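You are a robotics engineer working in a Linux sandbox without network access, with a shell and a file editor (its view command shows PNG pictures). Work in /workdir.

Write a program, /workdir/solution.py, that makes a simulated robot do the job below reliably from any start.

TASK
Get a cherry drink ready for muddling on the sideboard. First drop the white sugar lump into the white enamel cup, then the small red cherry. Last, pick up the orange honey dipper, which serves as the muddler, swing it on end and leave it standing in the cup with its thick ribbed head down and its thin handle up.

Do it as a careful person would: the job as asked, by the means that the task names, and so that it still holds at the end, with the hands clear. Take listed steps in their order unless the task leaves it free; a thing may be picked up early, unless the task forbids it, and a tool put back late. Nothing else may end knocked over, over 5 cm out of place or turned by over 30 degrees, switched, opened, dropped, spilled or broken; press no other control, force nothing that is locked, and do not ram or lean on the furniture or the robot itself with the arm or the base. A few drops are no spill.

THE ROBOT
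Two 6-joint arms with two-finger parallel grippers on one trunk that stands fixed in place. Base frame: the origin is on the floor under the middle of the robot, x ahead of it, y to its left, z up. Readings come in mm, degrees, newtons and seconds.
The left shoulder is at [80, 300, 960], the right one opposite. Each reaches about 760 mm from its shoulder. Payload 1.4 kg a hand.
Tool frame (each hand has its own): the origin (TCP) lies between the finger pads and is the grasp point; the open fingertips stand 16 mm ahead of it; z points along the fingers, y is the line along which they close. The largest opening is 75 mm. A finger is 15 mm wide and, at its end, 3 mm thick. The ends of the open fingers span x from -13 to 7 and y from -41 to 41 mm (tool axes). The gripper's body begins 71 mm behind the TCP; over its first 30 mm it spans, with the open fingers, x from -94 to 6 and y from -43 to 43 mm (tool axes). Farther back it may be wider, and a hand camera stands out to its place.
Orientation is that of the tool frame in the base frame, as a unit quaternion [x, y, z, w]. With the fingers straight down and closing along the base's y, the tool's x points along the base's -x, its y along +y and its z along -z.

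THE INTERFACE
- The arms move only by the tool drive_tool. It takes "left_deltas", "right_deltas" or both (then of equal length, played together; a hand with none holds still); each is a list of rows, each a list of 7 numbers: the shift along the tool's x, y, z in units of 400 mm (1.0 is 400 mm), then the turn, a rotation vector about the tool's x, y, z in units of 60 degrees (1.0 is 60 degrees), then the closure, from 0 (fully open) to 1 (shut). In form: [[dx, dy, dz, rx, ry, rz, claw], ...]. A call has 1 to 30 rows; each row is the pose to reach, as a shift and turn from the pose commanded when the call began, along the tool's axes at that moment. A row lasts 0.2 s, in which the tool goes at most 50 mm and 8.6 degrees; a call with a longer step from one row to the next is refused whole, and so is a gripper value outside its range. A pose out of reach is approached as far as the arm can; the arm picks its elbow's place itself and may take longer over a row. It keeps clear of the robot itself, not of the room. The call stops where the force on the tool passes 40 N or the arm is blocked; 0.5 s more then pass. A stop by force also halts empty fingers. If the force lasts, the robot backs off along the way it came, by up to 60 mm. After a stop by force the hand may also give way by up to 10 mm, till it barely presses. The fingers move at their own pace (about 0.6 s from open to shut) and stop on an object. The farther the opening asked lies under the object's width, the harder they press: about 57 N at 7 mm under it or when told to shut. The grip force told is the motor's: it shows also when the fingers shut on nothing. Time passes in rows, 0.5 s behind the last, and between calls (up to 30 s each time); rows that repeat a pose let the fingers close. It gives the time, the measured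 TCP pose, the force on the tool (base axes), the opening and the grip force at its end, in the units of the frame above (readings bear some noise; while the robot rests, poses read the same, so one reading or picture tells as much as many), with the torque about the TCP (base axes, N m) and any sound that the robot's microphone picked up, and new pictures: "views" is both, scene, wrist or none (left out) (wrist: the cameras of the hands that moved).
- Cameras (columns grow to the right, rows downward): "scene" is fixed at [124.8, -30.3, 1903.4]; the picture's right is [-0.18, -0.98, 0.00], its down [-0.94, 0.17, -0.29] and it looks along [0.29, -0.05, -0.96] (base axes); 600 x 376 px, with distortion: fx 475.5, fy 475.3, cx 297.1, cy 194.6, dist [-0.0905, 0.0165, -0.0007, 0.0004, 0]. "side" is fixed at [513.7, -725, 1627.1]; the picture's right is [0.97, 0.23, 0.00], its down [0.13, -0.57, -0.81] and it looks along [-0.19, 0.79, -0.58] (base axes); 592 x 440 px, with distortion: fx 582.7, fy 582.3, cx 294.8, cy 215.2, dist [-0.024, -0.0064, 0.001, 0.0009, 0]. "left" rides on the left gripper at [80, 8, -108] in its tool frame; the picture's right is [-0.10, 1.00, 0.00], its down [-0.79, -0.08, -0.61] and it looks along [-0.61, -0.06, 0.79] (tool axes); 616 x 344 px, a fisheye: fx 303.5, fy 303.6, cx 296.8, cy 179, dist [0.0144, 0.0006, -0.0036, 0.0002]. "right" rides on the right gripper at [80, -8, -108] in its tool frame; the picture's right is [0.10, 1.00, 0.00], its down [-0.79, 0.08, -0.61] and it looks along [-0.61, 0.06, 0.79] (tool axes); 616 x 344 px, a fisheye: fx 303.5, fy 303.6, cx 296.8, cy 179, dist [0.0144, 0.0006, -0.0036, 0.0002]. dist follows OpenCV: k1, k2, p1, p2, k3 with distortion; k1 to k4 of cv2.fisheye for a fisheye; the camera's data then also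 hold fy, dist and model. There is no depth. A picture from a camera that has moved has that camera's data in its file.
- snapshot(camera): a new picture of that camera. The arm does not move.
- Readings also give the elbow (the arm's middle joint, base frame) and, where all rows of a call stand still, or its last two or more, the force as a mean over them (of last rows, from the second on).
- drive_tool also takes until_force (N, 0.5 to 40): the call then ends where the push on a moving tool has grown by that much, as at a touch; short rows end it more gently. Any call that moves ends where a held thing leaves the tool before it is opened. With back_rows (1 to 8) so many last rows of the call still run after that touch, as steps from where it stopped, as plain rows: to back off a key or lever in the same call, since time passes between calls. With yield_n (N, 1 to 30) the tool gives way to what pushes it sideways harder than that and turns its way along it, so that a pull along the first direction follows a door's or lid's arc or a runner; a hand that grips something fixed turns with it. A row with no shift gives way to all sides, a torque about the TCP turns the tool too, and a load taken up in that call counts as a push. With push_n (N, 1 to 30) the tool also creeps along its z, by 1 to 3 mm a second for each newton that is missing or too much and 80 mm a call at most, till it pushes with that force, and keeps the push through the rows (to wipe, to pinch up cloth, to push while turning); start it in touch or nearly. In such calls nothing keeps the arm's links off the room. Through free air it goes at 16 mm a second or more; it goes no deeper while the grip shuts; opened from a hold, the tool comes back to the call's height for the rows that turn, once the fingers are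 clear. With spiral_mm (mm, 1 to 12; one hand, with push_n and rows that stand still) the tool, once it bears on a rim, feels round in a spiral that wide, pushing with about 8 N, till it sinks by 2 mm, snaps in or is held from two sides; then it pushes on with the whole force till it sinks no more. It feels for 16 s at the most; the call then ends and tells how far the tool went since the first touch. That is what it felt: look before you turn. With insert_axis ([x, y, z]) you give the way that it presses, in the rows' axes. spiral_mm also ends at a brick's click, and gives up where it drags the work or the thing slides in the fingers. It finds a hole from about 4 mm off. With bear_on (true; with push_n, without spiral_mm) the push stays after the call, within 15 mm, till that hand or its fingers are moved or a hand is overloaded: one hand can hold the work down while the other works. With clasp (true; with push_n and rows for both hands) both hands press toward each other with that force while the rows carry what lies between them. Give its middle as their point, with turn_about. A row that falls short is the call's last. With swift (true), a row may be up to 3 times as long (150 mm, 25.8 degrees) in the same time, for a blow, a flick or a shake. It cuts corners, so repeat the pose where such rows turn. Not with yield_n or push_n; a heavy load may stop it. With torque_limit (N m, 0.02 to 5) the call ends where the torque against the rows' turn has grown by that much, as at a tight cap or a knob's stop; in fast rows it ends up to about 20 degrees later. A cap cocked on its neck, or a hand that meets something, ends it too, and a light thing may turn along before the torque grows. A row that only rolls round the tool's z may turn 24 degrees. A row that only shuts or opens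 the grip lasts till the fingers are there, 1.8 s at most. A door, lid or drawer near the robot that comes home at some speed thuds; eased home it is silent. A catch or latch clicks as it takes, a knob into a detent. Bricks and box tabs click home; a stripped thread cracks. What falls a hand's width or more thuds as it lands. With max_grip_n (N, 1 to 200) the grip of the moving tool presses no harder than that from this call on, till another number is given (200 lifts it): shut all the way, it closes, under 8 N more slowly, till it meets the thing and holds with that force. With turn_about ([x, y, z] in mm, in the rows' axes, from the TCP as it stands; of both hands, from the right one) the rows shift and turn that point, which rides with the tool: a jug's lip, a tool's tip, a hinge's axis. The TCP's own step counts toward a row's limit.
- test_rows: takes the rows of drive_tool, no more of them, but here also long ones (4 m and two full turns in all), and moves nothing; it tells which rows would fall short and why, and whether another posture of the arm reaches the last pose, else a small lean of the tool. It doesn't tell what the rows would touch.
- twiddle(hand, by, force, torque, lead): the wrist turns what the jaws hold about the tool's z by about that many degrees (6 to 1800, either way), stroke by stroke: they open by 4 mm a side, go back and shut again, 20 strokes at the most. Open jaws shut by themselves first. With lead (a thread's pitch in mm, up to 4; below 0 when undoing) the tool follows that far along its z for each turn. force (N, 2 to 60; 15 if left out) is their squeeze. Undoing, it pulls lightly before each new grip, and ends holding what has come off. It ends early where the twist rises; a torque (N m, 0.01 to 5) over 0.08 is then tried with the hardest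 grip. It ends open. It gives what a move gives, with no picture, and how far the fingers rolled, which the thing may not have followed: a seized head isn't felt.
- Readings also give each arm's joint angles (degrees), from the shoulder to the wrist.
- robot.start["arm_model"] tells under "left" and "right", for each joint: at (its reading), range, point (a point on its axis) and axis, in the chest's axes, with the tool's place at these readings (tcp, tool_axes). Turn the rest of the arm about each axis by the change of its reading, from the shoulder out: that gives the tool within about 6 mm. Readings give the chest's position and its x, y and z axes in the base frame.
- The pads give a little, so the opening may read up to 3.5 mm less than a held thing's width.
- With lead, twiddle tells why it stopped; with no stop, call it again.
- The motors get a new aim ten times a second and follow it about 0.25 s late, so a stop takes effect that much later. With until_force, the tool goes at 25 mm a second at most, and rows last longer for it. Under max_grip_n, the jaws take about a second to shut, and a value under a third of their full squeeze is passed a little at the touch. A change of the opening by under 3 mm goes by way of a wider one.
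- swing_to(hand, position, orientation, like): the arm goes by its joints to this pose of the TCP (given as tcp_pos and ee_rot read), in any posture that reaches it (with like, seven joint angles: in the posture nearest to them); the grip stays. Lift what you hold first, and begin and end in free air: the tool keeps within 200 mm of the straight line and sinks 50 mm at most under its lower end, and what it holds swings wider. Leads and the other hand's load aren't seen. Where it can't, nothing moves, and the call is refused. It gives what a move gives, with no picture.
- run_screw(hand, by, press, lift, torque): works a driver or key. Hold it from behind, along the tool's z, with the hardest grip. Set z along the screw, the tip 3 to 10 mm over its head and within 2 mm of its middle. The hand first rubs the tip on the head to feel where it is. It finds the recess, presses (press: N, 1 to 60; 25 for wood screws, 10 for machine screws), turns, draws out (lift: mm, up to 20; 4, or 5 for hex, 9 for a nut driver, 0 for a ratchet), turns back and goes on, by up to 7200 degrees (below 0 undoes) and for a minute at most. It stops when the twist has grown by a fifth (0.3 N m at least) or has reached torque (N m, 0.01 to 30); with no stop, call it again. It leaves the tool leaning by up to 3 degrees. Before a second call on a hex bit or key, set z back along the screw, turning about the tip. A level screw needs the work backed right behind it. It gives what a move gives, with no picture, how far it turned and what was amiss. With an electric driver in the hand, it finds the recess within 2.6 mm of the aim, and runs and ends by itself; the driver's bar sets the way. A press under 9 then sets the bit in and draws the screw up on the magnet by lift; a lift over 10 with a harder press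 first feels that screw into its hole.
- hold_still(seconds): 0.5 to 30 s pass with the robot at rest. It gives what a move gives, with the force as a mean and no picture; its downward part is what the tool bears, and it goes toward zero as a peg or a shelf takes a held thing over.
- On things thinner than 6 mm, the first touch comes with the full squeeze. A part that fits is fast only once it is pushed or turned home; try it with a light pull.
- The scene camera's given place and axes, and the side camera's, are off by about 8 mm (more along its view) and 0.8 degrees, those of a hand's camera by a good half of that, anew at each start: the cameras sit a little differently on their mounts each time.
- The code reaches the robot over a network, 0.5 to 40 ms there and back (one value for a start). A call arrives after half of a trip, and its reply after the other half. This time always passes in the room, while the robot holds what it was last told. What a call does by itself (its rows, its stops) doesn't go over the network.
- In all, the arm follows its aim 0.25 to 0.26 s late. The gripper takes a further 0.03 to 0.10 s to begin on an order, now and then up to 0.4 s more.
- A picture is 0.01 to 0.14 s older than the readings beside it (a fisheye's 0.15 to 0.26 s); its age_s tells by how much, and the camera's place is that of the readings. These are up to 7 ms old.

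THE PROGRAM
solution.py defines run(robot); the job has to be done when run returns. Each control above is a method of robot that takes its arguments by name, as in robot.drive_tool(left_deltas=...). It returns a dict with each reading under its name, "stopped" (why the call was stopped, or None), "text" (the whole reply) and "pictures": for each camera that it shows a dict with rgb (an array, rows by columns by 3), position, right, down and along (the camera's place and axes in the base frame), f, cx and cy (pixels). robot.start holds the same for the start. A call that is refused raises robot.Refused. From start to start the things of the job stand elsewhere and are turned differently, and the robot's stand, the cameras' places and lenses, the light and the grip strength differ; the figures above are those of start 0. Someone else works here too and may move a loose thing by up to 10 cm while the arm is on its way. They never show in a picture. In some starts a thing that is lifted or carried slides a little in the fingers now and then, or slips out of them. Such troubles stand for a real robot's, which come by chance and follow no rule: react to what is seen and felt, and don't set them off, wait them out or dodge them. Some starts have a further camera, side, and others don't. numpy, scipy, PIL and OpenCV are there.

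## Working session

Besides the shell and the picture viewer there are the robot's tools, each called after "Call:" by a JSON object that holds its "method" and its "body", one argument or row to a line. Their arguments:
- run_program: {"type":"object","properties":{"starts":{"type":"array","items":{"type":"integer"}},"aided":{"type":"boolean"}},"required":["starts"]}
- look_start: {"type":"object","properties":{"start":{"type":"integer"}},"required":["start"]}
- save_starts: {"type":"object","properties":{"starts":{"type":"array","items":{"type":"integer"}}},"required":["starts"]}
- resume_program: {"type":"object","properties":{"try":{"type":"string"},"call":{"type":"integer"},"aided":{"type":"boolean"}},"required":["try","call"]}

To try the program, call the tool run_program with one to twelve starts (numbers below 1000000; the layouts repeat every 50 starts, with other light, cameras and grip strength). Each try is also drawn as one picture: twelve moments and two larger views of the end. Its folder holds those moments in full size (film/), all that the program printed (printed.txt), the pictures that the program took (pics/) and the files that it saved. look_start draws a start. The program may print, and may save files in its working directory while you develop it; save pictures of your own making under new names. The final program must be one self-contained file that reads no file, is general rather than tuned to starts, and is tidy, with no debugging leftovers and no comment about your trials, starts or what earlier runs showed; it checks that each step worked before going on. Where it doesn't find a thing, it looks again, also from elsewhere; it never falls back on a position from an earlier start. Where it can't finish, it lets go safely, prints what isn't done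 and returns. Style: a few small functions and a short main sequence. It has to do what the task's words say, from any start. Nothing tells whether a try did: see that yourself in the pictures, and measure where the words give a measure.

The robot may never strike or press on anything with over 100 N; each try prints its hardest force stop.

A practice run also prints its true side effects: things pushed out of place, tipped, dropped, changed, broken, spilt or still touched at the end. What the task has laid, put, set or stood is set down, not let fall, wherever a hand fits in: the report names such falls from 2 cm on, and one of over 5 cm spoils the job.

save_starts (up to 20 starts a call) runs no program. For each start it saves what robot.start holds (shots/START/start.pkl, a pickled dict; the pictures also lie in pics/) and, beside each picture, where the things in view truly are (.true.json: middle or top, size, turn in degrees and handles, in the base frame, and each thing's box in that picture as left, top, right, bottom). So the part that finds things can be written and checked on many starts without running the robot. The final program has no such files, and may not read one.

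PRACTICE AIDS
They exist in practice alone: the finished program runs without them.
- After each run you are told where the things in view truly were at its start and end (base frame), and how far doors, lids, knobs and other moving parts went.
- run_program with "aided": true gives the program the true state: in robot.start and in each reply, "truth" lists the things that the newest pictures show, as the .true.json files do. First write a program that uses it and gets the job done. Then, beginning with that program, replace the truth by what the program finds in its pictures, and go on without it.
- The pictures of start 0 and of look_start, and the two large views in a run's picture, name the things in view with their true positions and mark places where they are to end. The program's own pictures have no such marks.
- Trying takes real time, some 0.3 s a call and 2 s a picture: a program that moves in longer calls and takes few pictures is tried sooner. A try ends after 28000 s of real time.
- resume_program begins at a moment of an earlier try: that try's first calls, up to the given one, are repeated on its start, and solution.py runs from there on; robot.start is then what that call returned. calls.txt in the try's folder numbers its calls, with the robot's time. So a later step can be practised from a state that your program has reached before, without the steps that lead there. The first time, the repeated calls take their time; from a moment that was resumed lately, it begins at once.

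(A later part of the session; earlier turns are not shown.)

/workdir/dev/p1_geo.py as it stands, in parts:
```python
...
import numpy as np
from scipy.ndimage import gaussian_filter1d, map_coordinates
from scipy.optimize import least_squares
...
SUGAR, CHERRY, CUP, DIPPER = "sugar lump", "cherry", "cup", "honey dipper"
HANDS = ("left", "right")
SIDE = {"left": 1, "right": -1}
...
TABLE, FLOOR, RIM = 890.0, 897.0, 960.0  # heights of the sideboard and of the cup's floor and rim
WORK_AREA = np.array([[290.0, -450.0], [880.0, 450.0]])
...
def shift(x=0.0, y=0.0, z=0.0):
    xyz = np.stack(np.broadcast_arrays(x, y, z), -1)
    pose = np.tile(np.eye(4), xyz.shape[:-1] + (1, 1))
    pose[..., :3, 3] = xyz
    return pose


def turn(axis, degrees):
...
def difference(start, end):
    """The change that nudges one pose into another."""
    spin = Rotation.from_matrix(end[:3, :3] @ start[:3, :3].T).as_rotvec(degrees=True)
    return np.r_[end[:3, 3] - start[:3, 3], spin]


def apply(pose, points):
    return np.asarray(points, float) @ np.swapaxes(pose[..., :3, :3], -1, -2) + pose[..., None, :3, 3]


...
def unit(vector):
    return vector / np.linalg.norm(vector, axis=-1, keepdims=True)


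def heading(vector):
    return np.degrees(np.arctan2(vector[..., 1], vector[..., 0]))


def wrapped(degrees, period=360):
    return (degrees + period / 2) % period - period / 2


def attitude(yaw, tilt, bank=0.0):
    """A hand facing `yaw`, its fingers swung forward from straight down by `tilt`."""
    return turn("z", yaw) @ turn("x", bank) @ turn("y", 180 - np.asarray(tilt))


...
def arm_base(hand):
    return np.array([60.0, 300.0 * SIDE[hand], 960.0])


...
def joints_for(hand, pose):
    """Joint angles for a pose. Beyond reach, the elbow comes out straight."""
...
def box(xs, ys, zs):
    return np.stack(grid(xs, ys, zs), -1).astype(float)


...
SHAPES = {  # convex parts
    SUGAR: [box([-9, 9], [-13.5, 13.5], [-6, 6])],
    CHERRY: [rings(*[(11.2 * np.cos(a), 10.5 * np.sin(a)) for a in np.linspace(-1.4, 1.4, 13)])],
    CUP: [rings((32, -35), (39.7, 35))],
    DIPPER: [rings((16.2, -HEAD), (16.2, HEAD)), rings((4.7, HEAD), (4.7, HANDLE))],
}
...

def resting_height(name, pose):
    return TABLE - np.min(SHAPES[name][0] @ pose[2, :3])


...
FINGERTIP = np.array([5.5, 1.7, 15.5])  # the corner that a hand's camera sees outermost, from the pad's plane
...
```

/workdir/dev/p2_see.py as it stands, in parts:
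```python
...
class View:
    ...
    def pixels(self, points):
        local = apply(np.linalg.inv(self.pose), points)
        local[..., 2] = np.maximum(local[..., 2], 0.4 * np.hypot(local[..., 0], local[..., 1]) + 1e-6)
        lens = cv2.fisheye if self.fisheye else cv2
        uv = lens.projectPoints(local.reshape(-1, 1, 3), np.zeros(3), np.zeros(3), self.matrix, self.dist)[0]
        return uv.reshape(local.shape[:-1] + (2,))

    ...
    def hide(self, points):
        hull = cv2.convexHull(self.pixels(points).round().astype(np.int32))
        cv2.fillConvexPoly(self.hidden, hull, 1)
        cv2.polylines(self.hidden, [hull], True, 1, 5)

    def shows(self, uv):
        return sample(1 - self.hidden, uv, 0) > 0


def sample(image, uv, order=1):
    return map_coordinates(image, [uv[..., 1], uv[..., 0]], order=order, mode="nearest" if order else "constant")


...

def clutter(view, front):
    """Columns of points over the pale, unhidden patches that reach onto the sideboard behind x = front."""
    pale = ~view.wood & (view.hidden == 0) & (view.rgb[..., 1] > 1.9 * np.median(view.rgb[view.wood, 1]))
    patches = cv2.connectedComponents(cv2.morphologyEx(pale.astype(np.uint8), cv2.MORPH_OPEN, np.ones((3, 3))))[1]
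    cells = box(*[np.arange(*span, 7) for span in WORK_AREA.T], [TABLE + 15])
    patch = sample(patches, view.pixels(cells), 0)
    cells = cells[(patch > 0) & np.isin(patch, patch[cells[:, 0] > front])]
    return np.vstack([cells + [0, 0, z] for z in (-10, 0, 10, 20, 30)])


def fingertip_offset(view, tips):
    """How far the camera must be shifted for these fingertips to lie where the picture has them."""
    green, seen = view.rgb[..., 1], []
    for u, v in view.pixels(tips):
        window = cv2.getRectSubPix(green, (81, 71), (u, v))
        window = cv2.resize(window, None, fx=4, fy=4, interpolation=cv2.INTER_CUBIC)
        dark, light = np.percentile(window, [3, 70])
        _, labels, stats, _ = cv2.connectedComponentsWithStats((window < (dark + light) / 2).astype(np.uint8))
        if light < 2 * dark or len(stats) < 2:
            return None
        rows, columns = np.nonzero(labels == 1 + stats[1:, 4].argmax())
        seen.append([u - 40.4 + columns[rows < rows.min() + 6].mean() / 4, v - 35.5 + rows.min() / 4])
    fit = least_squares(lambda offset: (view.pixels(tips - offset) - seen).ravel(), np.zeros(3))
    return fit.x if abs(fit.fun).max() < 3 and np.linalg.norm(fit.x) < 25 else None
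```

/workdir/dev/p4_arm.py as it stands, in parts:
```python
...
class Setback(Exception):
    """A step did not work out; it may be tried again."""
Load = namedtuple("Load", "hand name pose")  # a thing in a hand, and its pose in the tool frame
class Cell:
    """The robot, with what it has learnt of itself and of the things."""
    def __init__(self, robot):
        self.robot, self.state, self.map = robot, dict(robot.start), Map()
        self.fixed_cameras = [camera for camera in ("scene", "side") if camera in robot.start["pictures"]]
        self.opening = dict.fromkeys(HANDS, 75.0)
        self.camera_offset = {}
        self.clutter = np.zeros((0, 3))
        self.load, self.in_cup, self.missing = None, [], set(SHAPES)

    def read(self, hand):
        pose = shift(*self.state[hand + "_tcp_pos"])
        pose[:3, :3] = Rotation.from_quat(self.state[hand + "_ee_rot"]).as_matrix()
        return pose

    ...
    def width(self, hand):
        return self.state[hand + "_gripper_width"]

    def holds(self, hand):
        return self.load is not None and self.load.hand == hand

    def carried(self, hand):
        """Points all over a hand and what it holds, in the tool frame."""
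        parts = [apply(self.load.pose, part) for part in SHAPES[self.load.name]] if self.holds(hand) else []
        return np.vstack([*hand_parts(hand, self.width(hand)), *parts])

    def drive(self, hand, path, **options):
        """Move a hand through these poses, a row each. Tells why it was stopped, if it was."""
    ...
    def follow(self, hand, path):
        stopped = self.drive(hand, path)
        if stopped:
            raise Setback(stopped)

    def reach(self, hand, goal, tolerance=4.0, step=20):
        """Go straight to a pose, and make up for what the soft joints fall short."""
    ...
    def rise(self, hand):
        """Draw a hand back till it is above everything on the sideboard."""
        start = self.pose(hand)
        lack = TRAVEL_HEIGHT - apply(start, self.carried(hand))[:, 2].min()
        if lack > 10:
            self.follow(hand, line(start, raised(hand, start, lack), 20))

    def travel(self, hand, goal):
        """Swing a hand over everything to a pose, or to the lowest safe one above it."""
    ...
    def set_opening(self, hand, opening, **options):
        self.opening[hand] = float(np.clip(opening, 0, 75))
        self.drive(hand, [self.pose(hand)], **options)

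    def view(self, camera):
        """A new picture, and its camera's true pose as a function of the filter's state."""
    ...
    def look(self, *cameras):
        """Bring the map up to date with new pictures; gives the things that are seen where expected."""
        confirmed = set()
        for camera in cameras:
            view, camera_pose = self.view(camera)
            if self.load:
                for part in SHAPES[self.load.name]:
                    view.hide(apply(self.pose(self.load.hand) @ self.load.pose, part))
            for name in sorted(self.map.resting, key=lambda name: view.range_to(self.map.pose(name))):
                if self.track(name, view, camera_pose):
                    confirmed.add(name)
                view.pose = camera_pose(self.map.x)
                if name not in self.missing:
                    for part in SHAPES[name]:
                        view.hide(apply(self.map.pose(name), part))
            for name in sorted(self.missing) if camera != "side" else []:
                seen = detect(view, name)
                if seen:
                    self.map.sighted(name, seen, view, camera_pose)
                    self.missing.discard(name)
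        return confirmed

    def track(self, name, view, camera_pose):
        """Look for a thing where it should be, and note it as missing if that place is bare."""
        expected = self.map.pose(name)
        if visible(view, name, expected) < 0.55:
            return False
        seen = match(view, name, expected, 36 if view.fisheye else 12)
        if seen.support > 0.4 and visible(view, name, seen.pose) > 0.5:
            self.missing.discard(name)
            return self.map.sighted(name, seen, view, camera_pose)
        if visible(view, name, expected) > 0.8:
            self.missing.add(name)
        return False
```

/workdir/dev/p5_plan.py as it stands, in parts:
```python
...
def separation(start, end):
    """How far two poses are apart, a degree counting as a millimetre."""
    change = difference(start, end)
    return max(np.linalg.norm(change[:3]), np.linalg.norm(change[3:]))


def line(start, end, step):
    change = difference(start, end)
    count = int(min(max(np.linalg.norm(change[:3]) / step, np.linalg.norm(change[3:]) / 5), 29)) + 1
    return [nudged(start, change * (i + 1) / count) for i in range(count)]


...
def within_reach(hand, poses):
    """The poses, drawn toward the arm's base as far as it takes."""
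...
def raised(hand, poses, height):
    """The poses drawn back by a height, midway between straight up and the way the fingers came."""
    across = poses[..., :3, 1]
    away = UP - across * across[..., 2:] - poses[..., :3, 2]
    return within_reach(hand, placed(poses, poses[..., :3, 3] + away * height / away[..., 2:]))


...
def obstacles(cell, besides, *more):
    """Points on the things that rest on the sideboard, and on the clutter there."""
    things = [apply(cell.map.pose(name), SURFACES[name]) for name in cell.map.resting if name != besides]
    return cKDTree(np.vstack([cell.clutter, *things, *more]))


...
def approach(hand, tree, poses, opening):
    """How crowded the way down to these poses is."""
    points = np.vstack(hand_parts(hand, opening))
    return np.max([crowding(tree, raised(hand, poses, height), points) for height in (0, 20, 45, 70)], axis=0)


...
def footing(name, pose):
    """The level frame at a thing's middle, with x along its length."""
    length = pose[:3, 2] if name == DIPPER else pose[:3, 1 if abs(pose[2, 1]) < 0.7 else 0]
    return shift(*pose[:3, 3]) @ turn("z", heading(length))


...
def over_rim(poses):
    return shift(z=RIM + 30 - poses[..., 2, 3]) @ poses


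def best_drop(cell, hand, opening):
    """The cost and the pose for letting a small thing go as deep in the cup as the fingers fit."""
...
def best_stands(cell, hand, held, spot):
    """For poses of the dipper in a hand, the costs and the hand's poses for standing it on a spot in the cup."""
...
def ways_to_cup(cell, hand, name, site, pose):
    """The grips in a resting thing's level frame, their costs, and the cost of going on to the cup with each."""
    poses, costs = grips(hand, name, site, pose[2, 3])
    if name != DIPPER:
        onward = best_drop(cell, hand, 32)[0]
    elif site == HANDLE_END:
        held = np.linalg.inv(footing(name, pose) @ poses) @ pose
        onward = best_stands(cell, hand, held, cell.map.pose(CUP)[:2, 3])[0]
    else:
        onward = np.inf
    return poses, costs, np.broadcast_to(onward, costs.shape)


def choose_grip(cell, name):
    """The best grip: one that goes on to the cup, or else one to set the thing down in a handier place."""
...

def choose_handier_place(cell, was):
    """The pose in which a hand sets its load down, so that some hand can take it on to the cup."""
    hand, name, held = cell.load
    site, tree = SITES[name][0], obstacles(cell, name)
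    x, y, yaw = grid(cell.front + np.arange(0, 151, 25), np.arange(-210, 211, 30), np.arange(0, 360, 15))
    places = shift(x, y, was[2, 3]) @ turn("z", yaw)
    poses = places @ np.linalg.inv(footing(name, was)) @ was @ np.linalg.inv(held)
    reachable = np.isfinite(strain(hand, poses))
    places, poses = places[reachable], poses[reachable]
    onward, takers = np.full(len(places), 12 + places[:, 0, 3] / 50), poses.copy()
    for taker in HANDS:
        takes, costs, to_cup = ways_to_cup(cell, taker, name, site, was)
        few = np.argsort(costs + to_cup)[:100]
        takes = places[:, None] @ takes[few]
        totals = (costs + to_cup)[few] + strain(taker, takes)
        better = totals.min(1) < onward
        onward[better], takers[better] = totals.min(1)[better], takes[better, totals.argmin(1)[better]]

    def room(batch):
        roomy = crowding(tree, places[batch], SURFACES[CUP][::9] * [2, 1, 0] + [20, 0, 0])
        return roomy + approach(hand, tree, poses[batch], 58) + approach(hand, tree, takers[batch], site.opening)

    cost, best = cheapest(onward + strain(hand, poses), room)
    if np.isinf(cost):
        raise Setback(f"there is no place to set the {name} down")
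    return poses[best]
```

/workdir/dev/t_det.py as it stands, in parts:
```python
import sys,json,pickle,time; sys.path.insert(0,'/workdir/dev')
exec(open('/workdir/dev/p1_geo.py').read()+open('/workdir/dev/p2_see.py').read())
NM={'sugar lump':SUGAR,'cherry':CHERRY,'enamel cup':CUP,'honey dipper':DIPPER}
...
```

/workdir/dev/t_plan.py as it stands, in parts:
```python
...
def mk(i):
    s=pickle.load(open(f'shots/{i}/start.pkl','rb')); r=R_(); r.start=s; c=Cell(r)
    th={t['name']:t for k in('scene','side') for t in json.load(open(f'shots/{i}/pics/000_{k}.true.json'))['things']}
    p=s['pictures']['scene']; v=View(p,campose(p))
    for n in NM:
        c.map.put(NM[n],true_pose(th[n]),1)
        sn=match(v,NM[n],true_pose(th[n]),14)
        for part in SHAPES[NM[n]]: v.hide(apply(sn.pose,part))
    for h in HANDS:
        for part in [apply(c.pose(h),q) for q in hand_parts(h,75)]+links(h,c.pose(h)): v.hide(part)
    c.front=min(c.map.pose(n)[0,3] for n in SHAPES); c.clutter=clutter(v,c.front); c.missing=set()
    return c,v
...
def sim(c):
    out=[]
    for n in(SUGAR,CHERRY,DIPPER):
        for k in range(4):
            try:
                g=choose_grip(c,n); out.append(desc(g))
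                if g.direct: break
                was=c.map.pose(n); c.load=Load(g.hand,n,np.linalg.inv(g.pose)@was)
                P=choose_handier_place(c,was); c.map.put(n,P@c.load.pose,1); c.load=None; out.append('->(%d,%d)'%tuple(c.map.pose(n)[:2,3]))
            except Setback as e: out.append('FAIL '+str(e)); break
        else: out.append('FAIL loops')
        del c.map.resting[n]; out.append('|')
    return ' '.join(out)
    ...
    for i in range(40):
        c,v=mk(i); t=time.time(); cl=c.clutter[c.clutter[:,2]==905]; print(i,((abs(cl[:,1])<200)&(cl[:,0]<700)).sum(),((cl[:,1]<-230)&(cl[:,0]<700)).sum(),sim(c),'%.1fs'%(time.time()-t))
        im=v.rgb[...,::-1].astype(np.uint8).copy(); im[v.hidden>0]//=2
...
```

```bash
cd /workdir && python3 - <<'EOF'
s=open('dev/p2_see.py').read()
i=s.index('def clutter'); j=s.index('def fingertip_offset')
s=s[:i]+'''def pale_and_bare(view):
    """Which cells of the work area the picture shows as something pale, and which as bare wood all round."""
    uv = view.pixels(CELLS)
    wood, shown = sample(view.wood.astype(np.uint8), uv, 0) > 0, view.shows(uv)
    pale = sample(view.rgb[..., 1], uv) > 1.6 * np.median(view.rgb[..., 1][view.wood])
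    return pale & shown & ~wood, binary_erosion(wood & shown, np.ones((3, 3)))


'''+s[j:]
open('dev/p2_see.py','w').write(s)
s=open('dev/p1_geo.py').read()
s=s.replace("import gaussian_filter1d,","import binary_erosion, binary_opening, gaussian_filter1d,")
s=s.replace('''def resting_height''','''CELLS = box(np.arange(*WORK_AREA[:, 0], 7), np.arange(*WORK_AREA[:, 1], 7), [TABLE + 15]).reshape(-1, 129, 3)


def resting_height''').replace("}\n\n\nCELLS","}\nCELLS")
open('dev/p1_geo.py','w').write(s)
s=open('dev/p4_arm.py').read()
s=s.replace("        self.clutter = np.zeros((0, 3))\n","        self.pale, self.bare = np.zeros((2,) + CELLS.shape[:2], bool)\n        self.front = np.inf  # the least x at which something has been seen on the sideboard\n")
s=s.replace('''                    self.missing.discard(name)
        return confirmed
''','''                    self.missing.discard(name)
                    for part in SHAPES[name]:
                        view.hide(apply(seen.pose, part))
            pale, bare = pale_and_bare(view)
            self.pale |= pale & (camera in self.fixed_cameras)
            self.bare |= bare
        return confirmed

    def clutter(self):
        """Columns of points over the pale patches that no picture has shown to be wood."""
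        cells = CELLS[binary_opening(self.pale & ~self.bare, np.ones((3, 3)))]
        cells = cells[(cells[:, 0] > self.front - 20) | (abs(cells[:, 1]) > 220)]
        return np.vstack([cells + [0, 0, z] for z in (-10, 0, 10, 20, 30)])
''')
open('dev/p4_arm.py','w').write(s)
s=open('dev/p5_plan.py').read()
s=s.replace("cell.clutter,","cell.clutter(),").replace("onward = best_drop(cell, hand, 32)[0]","onward = best_drop(cell, hand, 32)[0] / 3")
s=s.replace("def choose_handier_place(cell, was):","def choose_handier_place(cell, was, opening):").replace("poses[batch], 58)","poses[batch], opening)")
open('dev/p5_plan.py','w').write(s)
s=open('dev/t_plan.py').read()
s=s.replace("c.clutter=clutter(v,c.front);","c.pale,c.bare=pale_and_bare(v); c.pale[:60,36:100]=0;").replace("c.clutter[c.clutter[:,2]==905]","c.clutter()[c.clutter()[:,2]==905]").replace("choose_handier_place(c,was)","choose_handier_place(c,was,g.site.opening)")
open('dev/t_plan.py','w').write(s)
EOF
cat > dev/p6_job.py <<'EOF'


# ---------------------------------------------------------------- the job

def park(cell, hand):
    home = shift(260, 300 * SIDE[hand], 1010) @ attitude(0, 0)
    if separation(cell.pose(hand), home) > 30:
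        cell.travel(hand, home)


def viewpoint(hand, point, swing=0, tilt=25, aside=0):
    """A pose from which a hand's camera sees a point on the sideboard, `aside` degrees off its middle."""
    bearing = heading(point - arm_base(hand)) + swing
    pose = shift(*point[:2], 1005) @ turn("z", bearing) @ shift(-25 - 1.5 * max(tilt, 0)) @ attitude(aside, tilt)
    return within_reach(hand, pose)


def calibrate(cell, hand):
    """Find how a hand's camera sits from its fingertips against the wall, then let the map learn the arm."""
    offsets, cell.opening[hand] = [], 75
    for yaw, z in ((15, 1050), (30, 1070), (0, 1080), (40, 1100), (20, 1120)):
        cell.travel(hand, shift(450, 250 * SIDE[hand], z) @ attitude(-yaw * SIDE[hand], 58))
        tips = (FINGERTIP + [0, cell.width(hand) / 2, 0]) * [[1, 1, 1], [1, -1, 1]]
        offset = fingertip_offset(cell.view(hand)[0], apply(cell.pose(hand), tips))
        if offset is not None:
            offsets.append(offset @ cell.pose(hand)[:3, :3])
            if any(np.linalg.norm(offsets[-1] - other) < 1.5 for other in offsets[:-1]):
                break
    cell.camera_offset[hand] = offsets[-1] if offsets else np.zeros(3)
    middle = np.mean([cell.map.pose(name)[:3, 3] for name in cell.map.resting] or [(550, 0, TABLE)], axis=0)
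    for swing, tilt in ((0, 30), (-35, 5), (35, 15)):
        cell.travel(hand, viewpoint(hand, middle, swing * SIDE[hand], tilt))
        cell.look(hand)


def bring_in(cell, hand):
    park(cell, "left" if hand == "right" else "right")
    if hand not in cell.camera_offset:
        calibrate(cell, hand)


def search(cell, name):
    """Make sure that a thing is on the map, looking for it from more and more places."""
    if name in cell.missing:
        for hand in HANDS:
            park(cell, hand)
        cell.look(*cell.fixed_cameras)
    for hand in HANDS:
        for x, y in ((480, 200), (700, 220), (700, 0), (480, 0)):
            if name in cell.missing and not cell.holds(hand):
                bring_in(cell, hand)
                cell.travel(hand, viewpoint(hand, np.array([x, y * SIDE[hand], TABLE]), tilt=10))
                cell.look(hand)
    return name not in cell.missing


def regripped(cell, name, grip, planned):
    """A grip's pose, shifted along with the thing since it was planned."""
    now, then = footing(name, cell.map.pose(name)), footing(name, planned)
    slip = (now - then)[:3] @ [grip.site.along, 0, 0, 1]
    turned = wrapped(heading(now[:3, 0]) - heading(then[:3, 0]), 360 if name == DIPPER else 180)
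    if name in cell.missing or np.linalg.norm(slip) > 15 or abs(turned) > 15:
        raise Setback(f"the {name} is not where it was")
    return shift(*slip) @ grip.pose


def touch_down(cell, hand, goal, beyond):
    """Lower a hand to a pose and a little beyond, till it meets something. Tells whether it did."""
    path = line(cell.pose(hand), shift(z=-beyond) @ goal, 4)
    return cell.drive(hand, path, until_force=4) is not None


def pick_up(cell, name):
    bring_in(cell, choose_grip(cell, name).hand)
    grip, planned = choose_grip(cell, name), cell.map.pose(name)
    hand, site = grip.hand, grip.site
    bring_in(cell, hand)
    cell.opening[hand] = site.opening
    cell.travel(hand, raised(hand, grip.pose, 92))
    cell.look(*cell.fixed_cameras, hand)
    for height in (45, 18, 6):
        goal = regripped(cell, name, grip, planned)
        if np.isinf(approach(hand, obstacles(cell, name), goal, site.opening)):
            raise Setback(f"the way to the {name} is no longer clear")
        cell.reach(hand, raised(hand, goal, height), 2 + height / 15)
        cell.look(hand)
    goal = regripped(cell, name, grip, planned)
    cell.reach(hand, raised(hand, goal, 6), 2)
    touch_down(cell, hand, goal, 10)
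    cell.reach(hand, goal, 1.5)
    cell.set_opening(hand, 0, max_grip_n=site.force)
    if abs(cell.width(hand) - site.width) > site.width / 2 + 2:
        raise Setback(f"the fingers missed the {name}")
    was = cell.map.pose(name)
    cell.load = Load(hand, name, np.linalg.inv(goal) @ was)
    del cell.map.resting[name]
    cell.rise(hand)
    cell.view(hand)
    return grip, was


def let_go(cell, opening):
    hand = cell.load.hand
    cell.set_opening(hand, opening)
    cell.load = None


def set_down(cell, grip, was):
    hand, name, held = cell.load
    goal = choose_handier_place(cell, was, grip.site.opening)
    cell.travel(hand, raised(hand, goal, 92))
    cell.look(*cell.fixed_cameras)
    cell.reach(hand, raised(hand, goal, 40))
    cell.reach(hand, raised(hand, goal, 12))
    touch_down(cell, hand, goal, 10)
    cell.map.put(name, cell.pose(hand) @ held, 8)
    let_go(cell, grip.site.opening)
    cell.rise(hand)
    cell.look(hand)


def sight_cup(cell):
    hand = cell.load.hand
    cell.travel(hand, viewpoint(hand, cell.map.pose(CUP)[:3, 3], aside=25 * SIDE[hand], tilt=15))
    cell.look(*cell.fixed_cameras, hand)
    if CUP in cell.missing:
        raise Setback("the cup is not where it was")


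def drop_in(cell):
    hand, name, _ = cell.load
    sight_cup(cell)
    opening = cell.width(hand) + 10
    cost, goal = best_drop(cell, hand, opening)
    cell.travel(hand, over_rim(goal))
    cell.reach(hand, over_rim(goal), 3)
    cell.look(*cell.fixed_cameras, hand)
    cost, goal = best_drop(cell, hand, opening)
    cell.reach(hand, over_rim(goal), 2.5)
    cell.reach(hand, goal, 3, 10)
    cell.view(hand)
    let_go(cell, opening)
    cell.view(hand)
    cell.reach(hand, over_rim(goal), 8, 10)
    cell.rise(hand)
    cell.in_cup.append(name)


def stand_in(cell):
    hand, name, held = cell.load
    sight_cup(cell)
    (cost,), (goal,) = best_stands(cell, hand, held[None], cell.map.pose(CUP)[:2, 3])
    above = shift(z=RIM + 12 - FLOOR) @ goal
    cell.travel(hand, above)
    cell.reach(hand, above, 3)
    cell.look(*cell.fixed_cameras, hand)
    cell.reach(hand, shift(z=35) @ goal, 3, 10)
    cell.look(hand)
    touch_down(cell, hand, goal, 8)
    cell.look(*cell.fixed_cameras, hand)
    let_go(cell, 50)
    cell.view(hand)
    start = cell.pose(hand)
    cell.follow(hand, line(start, within_reach(hand, shift(z=20) @ start @ shift(z=-45)), 10))
    cell.rise(hand)
    cell.in_cup.append(name)


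def put_in_cup(cell, name):
    for _ in range(6):
        try:
            if not (search(cell, CUP) and search(cell, name)):
                return False
            grip, was = pick_up(cell, name)
            if not grip.direct:
                set_down(cell, grip, was)
            else:
                (stand_in if name == DIPPER else drop_in)(cell)
                return True
        except Setback as setback:
            print(f"{name}: {setback}")
            if cell.load:
                cell.load = None
                cell.missing.add(name)
            for hand in HANDS:
                cell.set_opening(hand, 55)
                cell.rise(hand)
    return False


def run(robot):
    cell = Cell(robot)
    for hand in HANDS:
        cell.follow(hand, line(cell.pose(hand), shift(z=max(1010 - cell.pose(hand)[2, 3], 0)) @ cell.pose(hand), 30))
    search(cell, CUP)
    cell.front = min(cell.map.pose(name)[0, 3] for name in cell.map.resting)
    for name in (SUGAR, CHERRY, DIPPER):
        if not put_in_cup(cell, name):
            print(f"Not done: the {name} is not in the cup.")
            break
        cell.look("scene")
    for hand in HANDS:
        park(cell, hand)
    cell.look(*cell.fixed_cameras)
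EOF
cat > dev/p9_dbg.py <<'EOF'


# ======== development only
import pickle as _pickle, sys as _sys, traceback as _tb, time as _time
_L, _V, _PIC = [], [], [0]
_NM = {'sugar lump': SUGAR, 'cherry': CHERRY, 'enamel cup': CUP, 'honey dipper': DIPPER}
_TRUTH = {}
def _log(*a): _L.append(' '.join(str(x) for x in a))
def _r(v, n=1): return np.round(np.asarray(v, float), n).tolist()
def _stack():
    f, out = _sys._getframe(2), []
    while f and len(out) < 6:
        if f.f_code.co_name not in ('drive', 'follow', 'w', 'run', '_run', 'put_in_cup', 'view', 'call', '<module>'): out.append(f.f_code.co_name)
        if f.f_code.co_name == 'run': break
        f = f.f_back
    return '<'.join(out[:3])
class _Robot:
    def __init__(s, r): s.r, s.start, s.Refused, s.n = r, r.start, r.Refused, 0
    def __getattr__(s, k):
        def call(**kw):
            o = getattr(s.r, k)(**kw); s.n += 1; _PIC[0] = s.n
            for t in o.get('truth') or []:
                if t['name'] in _NM: _TRUTH[_NM[t['name']]] = t
            return o
        return call
def _wrap(owner, name, after):
    f = getattr(owner, name) if owner else globals()[name]
    def w(*a, **k):
        o = f(*a, **k); after(o, *a, **k); return o
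    setattr(owner, name, w) if owner else globals().__setitem__(name, w)
def _drive(o, c, h, path, **k):
    P = c.pose(h); low = apply(P, c.carried(h))[:, 2].min() - TABLE
    _log('#%d t%.0f' % (_PIC[0], c.state['time_s']), _stack(), h[0], 'n%d' % len(path), 'at', _r(P[:3, 3], 0), 'err', _r(difference(path[-1], P)), 'low %.1f' % low, 'F', _r(c.state[h + '_ft_force'], 0), 'w', c.width(h), c.state[h + '_grasp_force'], k or '', 'STOP ' + o if o else '')
_wrap(Cell, 'drive', _drive)
def _view(o, c, cam, **k):
    _V.append(dict(n=_PIC[0], cam=cam, where=_stack(), picture=c.state['pictures'][cam], pose=o[0].pose.copy(), hidden=o[0].hidden.copy(), truth=dict(_TRUTH), seen=[],
                   map={n: c.map.pose(n) for n in c.map.resting}, tool={h: c.pose(h) for h in HANDS}, width={h: c.width(h) for h in HANDS}, load=tuple(c.load) if c.load else None))
    _log('#%d view%d' % (_PIC[0], len(_V) - 1), cam, _stack(), {n[:3]: _r(t['centre'], 0) + [t['tilt']] for n, t in _TRUTH.items()} if cam == 'scene' else '')
_wrap(Cell, 'view', _view)
_s0 = Map.sighted
def _sighted(m, name, seen, view, cp):
    e = -1
    if name in m.resting:
        C = cp(m.x); ray = C[:3, :3] @ view.pose[:3, :3].T @ (seen.pose[:3, 3] - view.pose[:3, 3]); e = np.linalg.norm(np.cross(unit(ray), m.pose(name)[:3, 3] - C[:3, 3]))
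    o = _s0(m, name, seen, view, cp); _V[-1]['seen'].append((name, np.linalg.inv(view.pose) @ seen.pose, seen.support))
    _L[-1] += ' | %s e%.1f s%.2f%s' % (name[:3], e, seen.support, '' if o else ' NEW%s' % _r(m.pose(name)[:2, 3], 0)); return o
Map.sighted = _sighted
_wrap(Cell, 'look', lambda o, c, *a: c.missing and _log('   MISSING', c.missing))
_wrap(None, 'choose_grip', lambda g, c, n: _log('PLAN', n, g.hand, 'direct' if g.direct else 'relay', g.site.along, 'cost %.1f tilt %.0f bank %.0f' % (g.cost, np.degrees(np.arctan2(-g.pose[2, 0], -g.pose[2, 2])), np.degrees(np.arcsin(g.pose[2, 1]))), _r(joints_for(g.hand, g.pose), 0)))
_wrap(None, 'calibrate', lambda o, c, h: _log('CAL', h, _r(c.camera_offset[h]), _r(c.map.x[Map.SLOTS[h]])))
_i0 = Setback.__init__
Setback.__init__ = lambda s, *a: (_log('SETBACK', *a), _i0(s, *a))[1]
_run = run
def run(robot):
    t0 = _time.process_time()
    try: _run(_Robot(robot))
    except Exception:
        _log(_tb.format_exc()); print(_tb.format_exc()[-700:])
    finally:
        _log('CPU %.0f' % (_time.process_time() - t0))
        open('log.txt', 'w').write('\n'.join(_L) + '\n'); _pickle.dump(_V, open('views.pkl', 'wb'))
EOF
cat > dev/build.sh <<'EOF'
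#!/bin/sh
cd /workdir/dev
if [ "$1" = dbg ]; then cat p[1-6]_*.py p9_dbg.py > ../solution.py; else cat p[1-6]_*.py > ../solution.py; fi
python3 -c "exec(open('/workdir/solution.py').read())" && wc -l ../solution.py
EOF
chmod +x dev/build.sh; dev/build.sh dbg; python3 dev/t_plan.py | grep -E "FAIL|\*61"
```

```text
1081 ../solution.py
9 0 448 l c2.3 t16 b0 e77 | r c1.9 t44 b0 e27 | FAIL no hand can get at the honey dipper | 1.1s
14 0 400 l c1.9 t16 b0 e45 | l c2.1 t36 b0 e31 | r*61 c10.1 t8 b20 e14 ->(495,-90) r c0.5 t-12 b10 e57 | 1.4s
15 0 355 l c1.9 t32 b0 e86 | l c1.5 t24 b0 e57 | r*61 c8.6 t16 b-20 e33 ->(437,-150) r c0.4 t-12 b-5 e74 | 1.5s
16 0 266 l c1.4 t16 b0 e68 | l c1.7 t40 b0 e45 | r*61 c10.7 t24 b-30 e26 ->(454,120) l c0.5 t-12 b0 e73 | 2.1s
25 0 417 l c1.5 t16 b0 e56 | l c2.2 t52 b0 e27 | r*61 c9.9 t28 b-25 e27 ->(517,-210) r c0.5 t-8 b-10 e57 | 1.5s
```

Call:
{"method": "run_program", "body": {
  "starts": [0],
  "aided": true
}}

```text
start 0: the program ran to its end; ended at 165 s after 168 calls; force stops 0; side effects: none; picture: runs/006_start0/film.png
truly, at the start (base frame, mm): sugar lump middle [425.0, 262.0, 896.0], turned -97.0 degrees; enamel cup middle [541.0, 17.0, 925.0], turned -95.0 degrees; cherry middle [549.0, 134.0, 900.0], turned -142.0 degrees; honey dipper middle [387.0, -75.0, 906.0], turned -177.0 degrees; boiled potato middle [386.0, -290.0, 913.0], turned 72.0 degrees; ricer saucer middle [463.0, -440.0, 910.0], turned -90.0 degrees; potato ricer middle [479.0, -440.0, 983.0], turned -90.0 degrees; left sideboard drawer middle [438.0, 270.0, 774.0], slid to 0.0 (shut 0.0, open 256.0); boiled potato middle [446.0, -290.0, 913.0], turned 99.0 degrees; boiled potato dish middle [446.0, -290.0, 902.0], turned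 -90.0 degrees; boiled potato middle [506.0, -290.0, 913.0], turned 81.0 degrees; potato ricer lever middle [571.0, -440.0, 1211.0], turned to 98.0 degrees (shut 0.0, open 98.0); right sideboard drawer middle [438.0, -270.0, 774.0], slid to 0.0 (shut 0.0, open 256.0)
truly, at the end (base frame, mm): sugar lump middle [546.0, 9.0, 900.0], turned -117.0 degrees; enamel cup middle [541.0, 17.0, 925.0], turned -95.0 degrees; honey dipper middle [387.0, -75.0, 906.0], turned -177.0 degrees; boiled potato middle [386.0, -290.0, 913.0], turned 72.0 degrees; boiled potato middle [446.0, -290.0, 913.0], turned 99.0 degrees; boiled potato dish middle [446.0, -290.0, 902.0], turned -90.0 degrees; boiled potato middle [506.0, -290.0, 913.0], turned 81.0 degrees; ricer saucer middle [463.0, -440.0, 910.0], turned -90.0 degrees; potato ricer middle [479.0, -440.0, 983.0], turned -90.0 degrees; right sideboard drawer middle [438.0, -270.0, 774.0], slid to 0.0 (shut 0.0, open 256.0); left sideboard drawer middle [438.0, 270.0, 774.0], slid to 0.0 (shut 0.0, open 256.0); potato ricer lever middle [571.0, -440.0, 1211.0], turned to 98.0 degrees (shut 0.0, open 98.0)
truly, parts that move: left sideboard drawer slides from 0 (shut) to 256 (open) mm: 0 at the start, 0 to 0 on the way, 0 at the end; potato ricer lever turns from 0 (shut) to 98 (open) degrees: 98 at the start, 98 to 98 on the way, 98 at the end; right sideboard drawer slides from 0 (shut) to 256 (open) mm: 0 at the start, 0 to 0 on the way, 0 at the end; bay leaf drawer slides from 0 (shut) to 98 (open) mm: 0 at the start, 0 to 0 on the way, 0 at the end; nutmeg drawer slides from 0 (shut) to 98 (open) mm: 0 at the start, 0 to 0 on the way, 0 at the end; cinnamon drawer slides from 0 (shut) to 98 (open) mm: 0 at the start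, 0 to 0 on the way, 0 at the end; dried chilli drawer slides from 0 (shut) to 98 (open) mm: 0 at the start, 0 to 0 on the way, 0 at the end; star anise drawer slides from 0 (shut) to 98 (open) mm: 0 at the start, 0 to 0 on the way, 0 at the end
honey dipper: the left hand does not get to its place
honey dipper: the left hand does not get to its place
honey dipper: the left hand does not get to its place
honey dipper: the left hand does not get to its place
honey dipper: the left hand does not get to its place
honey dipper: the left hand does not get to its place
Not done: the honey dipper is not in the cup.
```

```bash
cd /workdir
cut -c1-190 runs/006_start0/log.txt | head -92
```

```text
#1 t1  l n1 at [306.0, 302.0, 1033.0] err [0.0, 0.2, 0.0, 0.0, 0.0, -0.0] low 126.6 F [-1.0, 1.0, 1.0] w 75.0 0.0  
#2 t2  r n1 at [236.0, -463.0, 1035.0] err [0.0, 0.0, 0.0, 0.0, 0.0, 0.0] low 128.3 F [1.0, -0.0, -0.0] w 75.1 0.1  
#3 t2 travel<park<search l n2 at [262.0, 300.0, 1010.0] err [1.6, -0.0, 0.1, 0.1, 0.1, -0.2] low 104.0 F [3.0, 1.0, 4.0] w 75.0 0.1  
#4 t4 travel<park<search r n6 at [262.0, -300.0, 1009.0] err [1.8, 0.1, -0.5, 0.1, 0.2, 0.0] low 103.4 F [5.0, -1.0, 2.0] w 75.1 0.0  
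#5 view0 scene look<search {'sug': [425.0, 262.0, 896.0, 0], 'cup': [541.0, 17.0, 925.0, 0], 'che': [549.0, 134.0, 900.0, 14], 'hon': [387.0, -75.0, 906.0, 0]} | che e-1.0 s1.00 NEW[557.0, 1
#6 view1 side look<search  | hon e4.5 s0.85 | cup e2.9 s0.99 | sug e5.0 s0.65
PLAN sugar lump left direct 0 cost 1.5 tilt 16 bank 0 [-6.0, 16.0, 88.0, 60.0, -1.0, -2.0]
#7 t9 travel<calibrate<bring_in l n12 at [449.0, 252.0, 1049.0] err [-0.9, 2.1, -1.4, -0.3, 0.6, 0.5] low 134.9 F [2.0, -0.0, 1.0] w 75.0 0.1  
#9 view2 left calibrate<bring_in<pick_up 
#10 t12 travel<calibrate<bring_in l n4 at [449.0, 248.0, 1070.0] err [-1.4, -2.2, 0.2, 0.1, -0.9, 0.2] low 153.2 F [-4.0, -1.0, -3.0] w 75.0 0.1  
#12 view3 left calibrate<bring_in<pick_up 
#13 t15 travel<calibrate<bring_in l n7 at [420.0, 117.0, 1006.0] err [-1.0, 2.6, 1.3, -0.0, 0.0, -0.5] low 99.4 F [-3.0, 2.0, -3.0] w 75.0 0.0  
#15 view4 left look<calibrate<bring_in  | che e12.0 s0.81 | cup e2.4 s0.99 | hon e1.5 s0.75
#16 t18 travel<calibrate<bring_in l n9 at [446.0, 117.0, 1013.0] err [-0.8, -4.6, 8.3, -3.1, -5.1, 8.2] low 104.6 F [2.0, -1.0, 1.0] w 75.0 0.0  
#17 t20 reach<travel<calibrate l n3 at [446.0, 118.0, 1010.0] err [-0.7, -3.6, 4.7, -2.7, -4.6, 6.2] low 101.2 F [2.0, -1.0, 2.0] w 75.0 0.3  
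#19 view5 left look<calibrate<bring_in  | che e2.1 s0.65 | cup e2.6 s0.98
#20 t24 travel<calibrate<bring_in l n13 at [435.0, 76.0, 998.0] err [-1.1, -0.5, -7.1, 0.3, 1.1, -1.0] low 90.5 F [3.0, -2.0, 0.0] w 75.0 0.1  
#22 view6 left look<calibrate<bring_in  | hon e0.2 s0.75 | cup e2.6 s1.02 | sug e7.0 s1.00 | che e0.8 s0.74
CAL left [-7.4, 3.0, -2.3] [0.3, -0.1, -0.1, -1.2, 1.8, -0.5]
PLAN sugar lump left direct 0 cost 1.5 tilt 16 bank 0 [-6.0, 18.0, 86.0, 60.0, 1.0, 3.0]
#23 t28 travel<pick_up l n7 at [415.0, 265.0, 1004.0] err [-1.7, -0.3, 3.0, -0.1, -0.3, 0.7] low 97.0 F [5.0, -2.0, 3.0] w 52.1 0.1  
#24 view7 scene look<pick_up {'sug': [425.0, 262.0, 896.0, 0], 'cup': [541.0, 17.0, 925.0, 0], 'che': [549.0, 134.0, 900.0, 14], 'hon': [387.0, -75.0, 906.0, 0]} | hon e0.5 s0.93 | cup e1.3 
#25 view8 side look<pick_up  | hon e1.1 s0.88 | cup e1.1 s0.99 | sug e1.9 s0.65
#27 view9 left look<pick_up  | sug e2.1 s1.00 | cup e5.7 s0.93
#28 t31 reach<pick_up l n3 at [424.0, 262.0, 959.0] err [0.4, 1.0, 5.2, -0.6, -1.1, -0.3] low 52.0 F [1.0, 0.0, 3.0] w 52.1 0.1  
#29 t32 reach<pick_up l n1 at [423.0, 259.0, 952.0] err [-0.7, -1.4, -2.7, 0.1, 0.4, -0.5] low 45.3 F [-2.0, 1.0, -0.0] w 52.1 0.1  
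#31 view10 left look<pick_up  | sug e1.9 s1.00 | cup e1.9 s0.94
#32 t34 reach<pick_up l n2 at [427.0, 258.0, 930.0] err [0.6, -0.6, 3.1, -0.0, 0.1, 0.1] low 23.1 F [-2.0, 0.0, -0.0] w 52.1 0.1  
#34 view11 left look<pick_up  | sug e0.5 s1.00 | cup e0.7 s0.92
#35 t36 reach<pick_up l n1 at [428.0, 259.0, 915.0] err [0.2, 0.3, 0.2, 0.1, -0.1, 0.1] low 8.2 F [2.0, 0.0, 2.0] w 52.1 0.1  
#37 view12 left look<pick_up  | sug e0.5 s1.00 | cup e0.2 s0.92
#38 t39 touch_down<pick_up l n5 at [426.0, 259.0, 908.0] err [-2.2, 0.9, 8.5, 0.0, 0.3, 0.1] low 0.5 F [-2.0, 0.0, -1.0] w 52.1 0.1 {'until_force': 4} STOP stopped in row 5 (left hand): the 
#39 t40 reach<pick_up l n1 at [427.0, 258.0, 909.0] err [-1.2, 0.2, -0.3, 0.1, 0.2, 0.1] low 1.7 F [-4.0, 1.0, -1.0] w 52.1 0.0  
#40 t43 set_opening<pick_up l n1 at [428.0, 258.0, 909.0] err [0.2, 0.2, 0.2, 0.2, -0.1, -0.1] low 1.8 F [-4.0, 1.0, -0.0] w 17.6 9.2 {'max_grip_n': 14} 
#41 t44 rise<pick_up l n5 at [417.0, 260.0, 995.0] err [2.3, 0.3, -8.4, -0.0, 1.0, 0.0] low 85.3 F [-1.0, 0.0, -3.0] w 17.6 9.0  
#43 view13 left pick_up 
#44 t47 travel<sight_cup<drop_in l n8 at [459.0, 92.0, 1020.0] err [0.2, 27.8, 15.5, -0.5, -1.4, -1.0] low 111.3 F [-4.0, 3.0, -2.0] w 17.6 8.9  
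#45 t48 reach<travel<sight_cup l n2 at [458.0, 80.0, 1010.0] err [-0.5, 15.5, 5.3, -0.2, -0.6, -0.3] low 101.1 F [-2.0, 1.0, -0.0] w 17.6 9.7  
#46 t49 reach<travel<sight_cup l n1 at [458.0, 73.0, 1007.0] err [-0.6, 6.3, 0.5, -0.2, -0.4, -0.2] low 97.3 F [-4.0, 3.0, -2.0] w 17.6 9.5  
#47 view14 scene look<sight_cup<drop_in {'sug': [456.0, 77.0, 991.0, 1], 'cup': [541.0, 17.0, 925.0, 0], 'che': [549.0, 134.0, 900.0, 14], 'hon': [387.0, -75.0, 906.0, 0]} | hon e0.6 s0.93 |
#48 view15 side look<sight_cup<drop_in  | hon e0.9 s0.86 | cup e1.3 s0.99
#50 view16 left look<sight_cup<drop_in  | hon e1.2 s0.75 | che e1.0 s0.76
#51 t53 travel<drop_in l n8 at [554.0, 11.0, 1001.0] err [2.9, 1.6, -4.1, 0.3, 0.0, 1.3] low 90.0 F [-10.0, 6.0, -6.0] w 17.6 9.4  
#52 t54 reach<drop_in l n1 at [550.0, 9.0, 979.0] err [-0.5, -0.4, -11.3, 0.5, 1.3, -0.4] low 67.4 F [-1.0, 2.0, -2.0] w 17.6 9.0  
#53 t54 reach<drop_in l n1 at [551.0, 9.0, 990.0] err [0.3, -0.5, 1.9, -0.2, -0.4, -0.2] low 78.3 F [3.0, -1.0, -1.0] w 17.6 9.2  
#54 view17 scene look<drop_in {'sug': [553.0, 8.0, 976.0, 24], 'cup': [541.0, 17.0, 925.0, 0], 'che': [549.0, 134.0, 900.0, 14], 'hon': [387.0, -75.0, 906.0, 0]} | hon e0.5 s0.93
#55 view18 side look<drop_in  | hon e0.9 s0.86 | cup e0.3 s1.02
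#57 view19 left look<drop_in  | cup e2.7 s1.00
#58 t57 reach<drop_in l n1 at [550.0, 9.0, 988.0] err [-0.2, -0.1, -2.4, 0.1, 0.2, -0.0] low 76.3 F [2.0, -0.0, -1.0] w 17.6 9.1  
#59 t58 reach<drop_in l n4 at [551.0, 8.0, 960.0] err [0.4, -0.6, 4.8, -0.1, -0.1, -0.1] low 48.3 F [7.0, -4.0, 1.0] w 17.6 9.4  
#60 t59 reach<drop_in l n1 at [551.0, 9.0, 957.0] err [0.5, 0.4, 1.3, -0.1, -0.2, 0.1] low 45.8 F [11.0, -7.0, 2.0] w 17.6 8.9  
#62 view20 left drop_in 
#63 t61 set_opening<let_go<drop_in l n1 at [550.0, 9.0, 956.0] err [-0.9, -0.2, -1.5, 0.1, 0.2, -0.1] low 44.3 F [-2.0, 1.0, -1.0] w 27.7 0.0  
#65 view21 left drop_in 
#66 t64 reach<drop_in l n4 at [551.0, 9.0, 996.0] err [0.9, 0.4, 5.7, -0.6, -0.9, -0.1] low 89.7 F [-10.0, 6.0, -5.0] w 27.7 0.1  
#67 view22 scene look {'sug': [546.0, 10.0, 900.0, 0], 'cup': [541.0, 17.0, 925.0, 0], 'che': [549.0, 134.0, 900.0, 14], 'hon': [387.0, -75.0, 906.0, 0]} | hon e0.3 s0.93
PLAN cherry left direct 0 cost 1.6 tilt 20 bank 0 [-19.0, 52.0, 32.0, 76.0, -1.0, -4.0]
PLAN cherry left direct 0 cost 1.6 tilt 20 bank 0 [-19.0, 52.0, 32.0, 76.0, -1.0, -4.0]
#68 t66 travel<pick_up l n6 at [523.0, 137.0, 1007.0] err [-0.9, -1.6, 5.7, -0.2, -0.4, -0.8] low 99.6 F [5.0, -2.0, 2.0] w 49.4 0.0  
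#69 view23 scene look<pick_up {'sug': [546.0, 10.0, 900.0, 0], 'cup': [541.0, 17.0, 925.0, 0], 'che': [549.0, 134.0, 900.0, 14], 'hon': [387.0, -75.0, 906.0, 0]} | hon e0.1 s0.93 | cup e0.4 
#70 view24 side look<pick_up  | hon e0.8 s0.86 | cup e0.9 s0.99
#72 view25 left look<pick_up  | che e2.9 s1.00 | cup e1.0 s0.97
#73 t69 reach<pick_up l n3 at [540.0, 133.0, 949.0] err [-3.2, 0.6, -5.4, 0.4, 1.0, 0.2] low 41.5 F [-10.0, 4.0, -4.0] w 49.4 0.0  
#74 t70 reach<pick_up l n1 at [544.0, 133.0, 955.0] err [1.7, -0.3, 1.9, -0.1, -0.5, 0.2] low 47.7 F [-6.0, 2.0, -3.0] w 49.4 0.0  
#76 view26 left look<pick_up  | che e1.1 s0.93 | cup e0.4 s0.95
#77 t72 reach<pick_up l n2 at [550.0, 131.0, 933.0] err [2.4, -0.5, 6.1, -0.1, -0.9, 0.3] low 26.0 F [2.0, -1.0, 3.0] w 49.4 0.1  
#78 t73 reach<pick_up l n1 at [548.0, 132.0, 926.0] err [-0.1, 0.1, -2.0, 0.0, -0.0, -0.1] low 19.2 F [-8.0, 4.0, -2.0] w 49.4 0.1  
#80 view27 left look<pick_up  | che e0.5 s0.80 | cup e0.7 s0.91
#81 t75 reach<pick_up l n1 at [549.0, 132.0, 915.0] err [-0.0, 0.8, 0.3, 0.1, 0.0, 0.0] low 8.3 F [-11.0, 4.0, -3.0] w 49.4 0.0  
#83 view28 left look<pick_up  | che e0.4 s0.92 | cup e0.4 s0.93
#84 t77 touch_down<pick_up l n5 at [549.0, 132.0, 913.0] err [-1.4, 0.9, 13.9, 0.4, 0.4, -0.0] low 5.8 F [-2.0, 1.0, -1.0] w 49.4 0.0 {'until_force': 4} STOP stopped in row 2 (left hand): th
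#85 t78 reach<pick_up l n1 at [551.0, 131.0, 911.0] err [0.7, 0.2, 1.9, -0.1, -0.0, 0.1] low 3.8 F [5.0, -2.0, 2.0] w 49.4 0.1  
#86 t78 reach<pick_up l n1 at [550.0, 132.0, 909.0] err [-0.2, 0.7, -0.6, -0.1, 0.3, -0.0] low 1.7 F [7.0, -4.0, 2.0] w 49.4 0.0  
#87 t81 set_opening<pick_up l n1 at [550.0, 132.0, 908.0] err [-0.0, 0.0, -0.9, -0.1, 0.0, -0.0] low 0.8 F [4.0, -2.0, -0.0] w 21.1 12.6 {'max_grip_n': 12} 
#88 t83 rise<pick_up l n6 at [519.0, 143.0, 993.0] err [-0.5, 0.9, -10.6, 0.5, 1.1, -0.0] low 83.2 F [-5.0, 2.0, -4.0] w 21.1 13.1  
#90 view29 left pick_up 
#91 t85 rise<travel<sight_cup l n1 at [514.0, 144.0, 1006.0] err [0.3, -0.2, 2.7, -0.2, -0.3, -0.0] low 96.7 F [10.0, -4.0, 2.0] w 21.1 13.0  
#92 t86 travel<sight_cup<drop_in l n4 at [471.0, 82.0, 1006.0] err [13.1, 18.3, 1.2, -0.8, -1.1, -2.8] low 96.6 F [-7.0, 4.0, -6.0] w 21.1 12.4  
#93 t87 reach<travel<sight_cup l n2 at [464.0, 74.0, 1009.0] err [6.6, 10.2, 4.3, -0.6, -1.3, -1.1] low 99.8 F [0.0, 0.0, -1.0] w 21.1 12.1  
#94 t88 reach<travel<sight_cup l n1 at [457.0, 67.0, 1004.0] err [-2.0, 1.2, -1.7, -0.5, -0.0, -0.1] low 94.5 F [-1.0, 1.0, -1.0] w 21.1 12.7  
#95 view30 scene look<sight_cup<drop_in {'sug': [546.0, 10.0, 900.0, 0], 'cup': [541.0, 17.0, 925.0, 0], 'che': [457.0, 71.0, 996.0, 12], 'hon': [387.0, -75.0, 906.0, 0]} | hon e0.2 s0.93 | 
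#96 view31 side look<sight_cup<drop_in  | hon e0.8 s0.88 | cup e1.0 s0.99
#98 view32 left look<sight_cup<drop_in  | hon e2.6 s0.74 | cup e0.8 s1.00
#99 t92 travel<drop_in l n8 at [552.0, 11.0, 1002.0] err [1.6, 1.6, 1.2, 0.7, -0.1, 1.0] low 95.2 F [1.0, -1.0, 0.0] w 21.1 12.7  
#100 t92 reach<drop_in l n1 at [550.0, 9.0, 981.0] err [-0.4, -0.3, -9.2, 0.5, 0.9, -0.3] low 73.7 F [-5.0, 3.0, -3.0] w 21.1 12.7  
#101 t94 reach<drop_in l n1 at [549.0, 8.0, 988.0] err [-0.9, -1.3, -0.1, -0.0, 0.0, -0.2] low 81.1 F [10.0, -6.0, 3.0] w 21.1 12.8  
#102 view33 scene look<drop_in {'sug': [546.0, 10.0, 900.0, 0], 'cup': [541.0, 17.0, 925.0, 0], 'che': [550.0, 9.0, 981.0, 28], 'hon': [387.0, -75.0, 906.0, 0]} | hon e0.2 s0.93
#103 view34 side look<drop_in  | hon e0.7 s0.85 | cup e0.1 s1.00
#105 view35 left look<drop_in  | cup e1.2 s0.95
#106 t96 reach<drop_in l n1 at [550.0, 9.0, 989.0] err [-0.0, -0.8, -0.8, -0.1, 0.1, -0.3] low 82.2 F [-0.0, 0.0, -1.0] w 21.1 12.7  
#107 t97 reach<drop_in l n3 at [550.0, 9.0, 964.0] err [0.5, -0.5, 3.6, -0.3, -0.2, -0.2] low 57.4 F [7.0, -5.0, 3.0] w 21.1 12.7  
#108 t98 reach<drop_in l n1 at [550.0, 10.0, 963.0] err [0.5, 0.3, 1.9, 0.2, -0.2, 0.1] low 56.4 F [6.0, -3.0, 2.0] w 21.1 12.8  
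```

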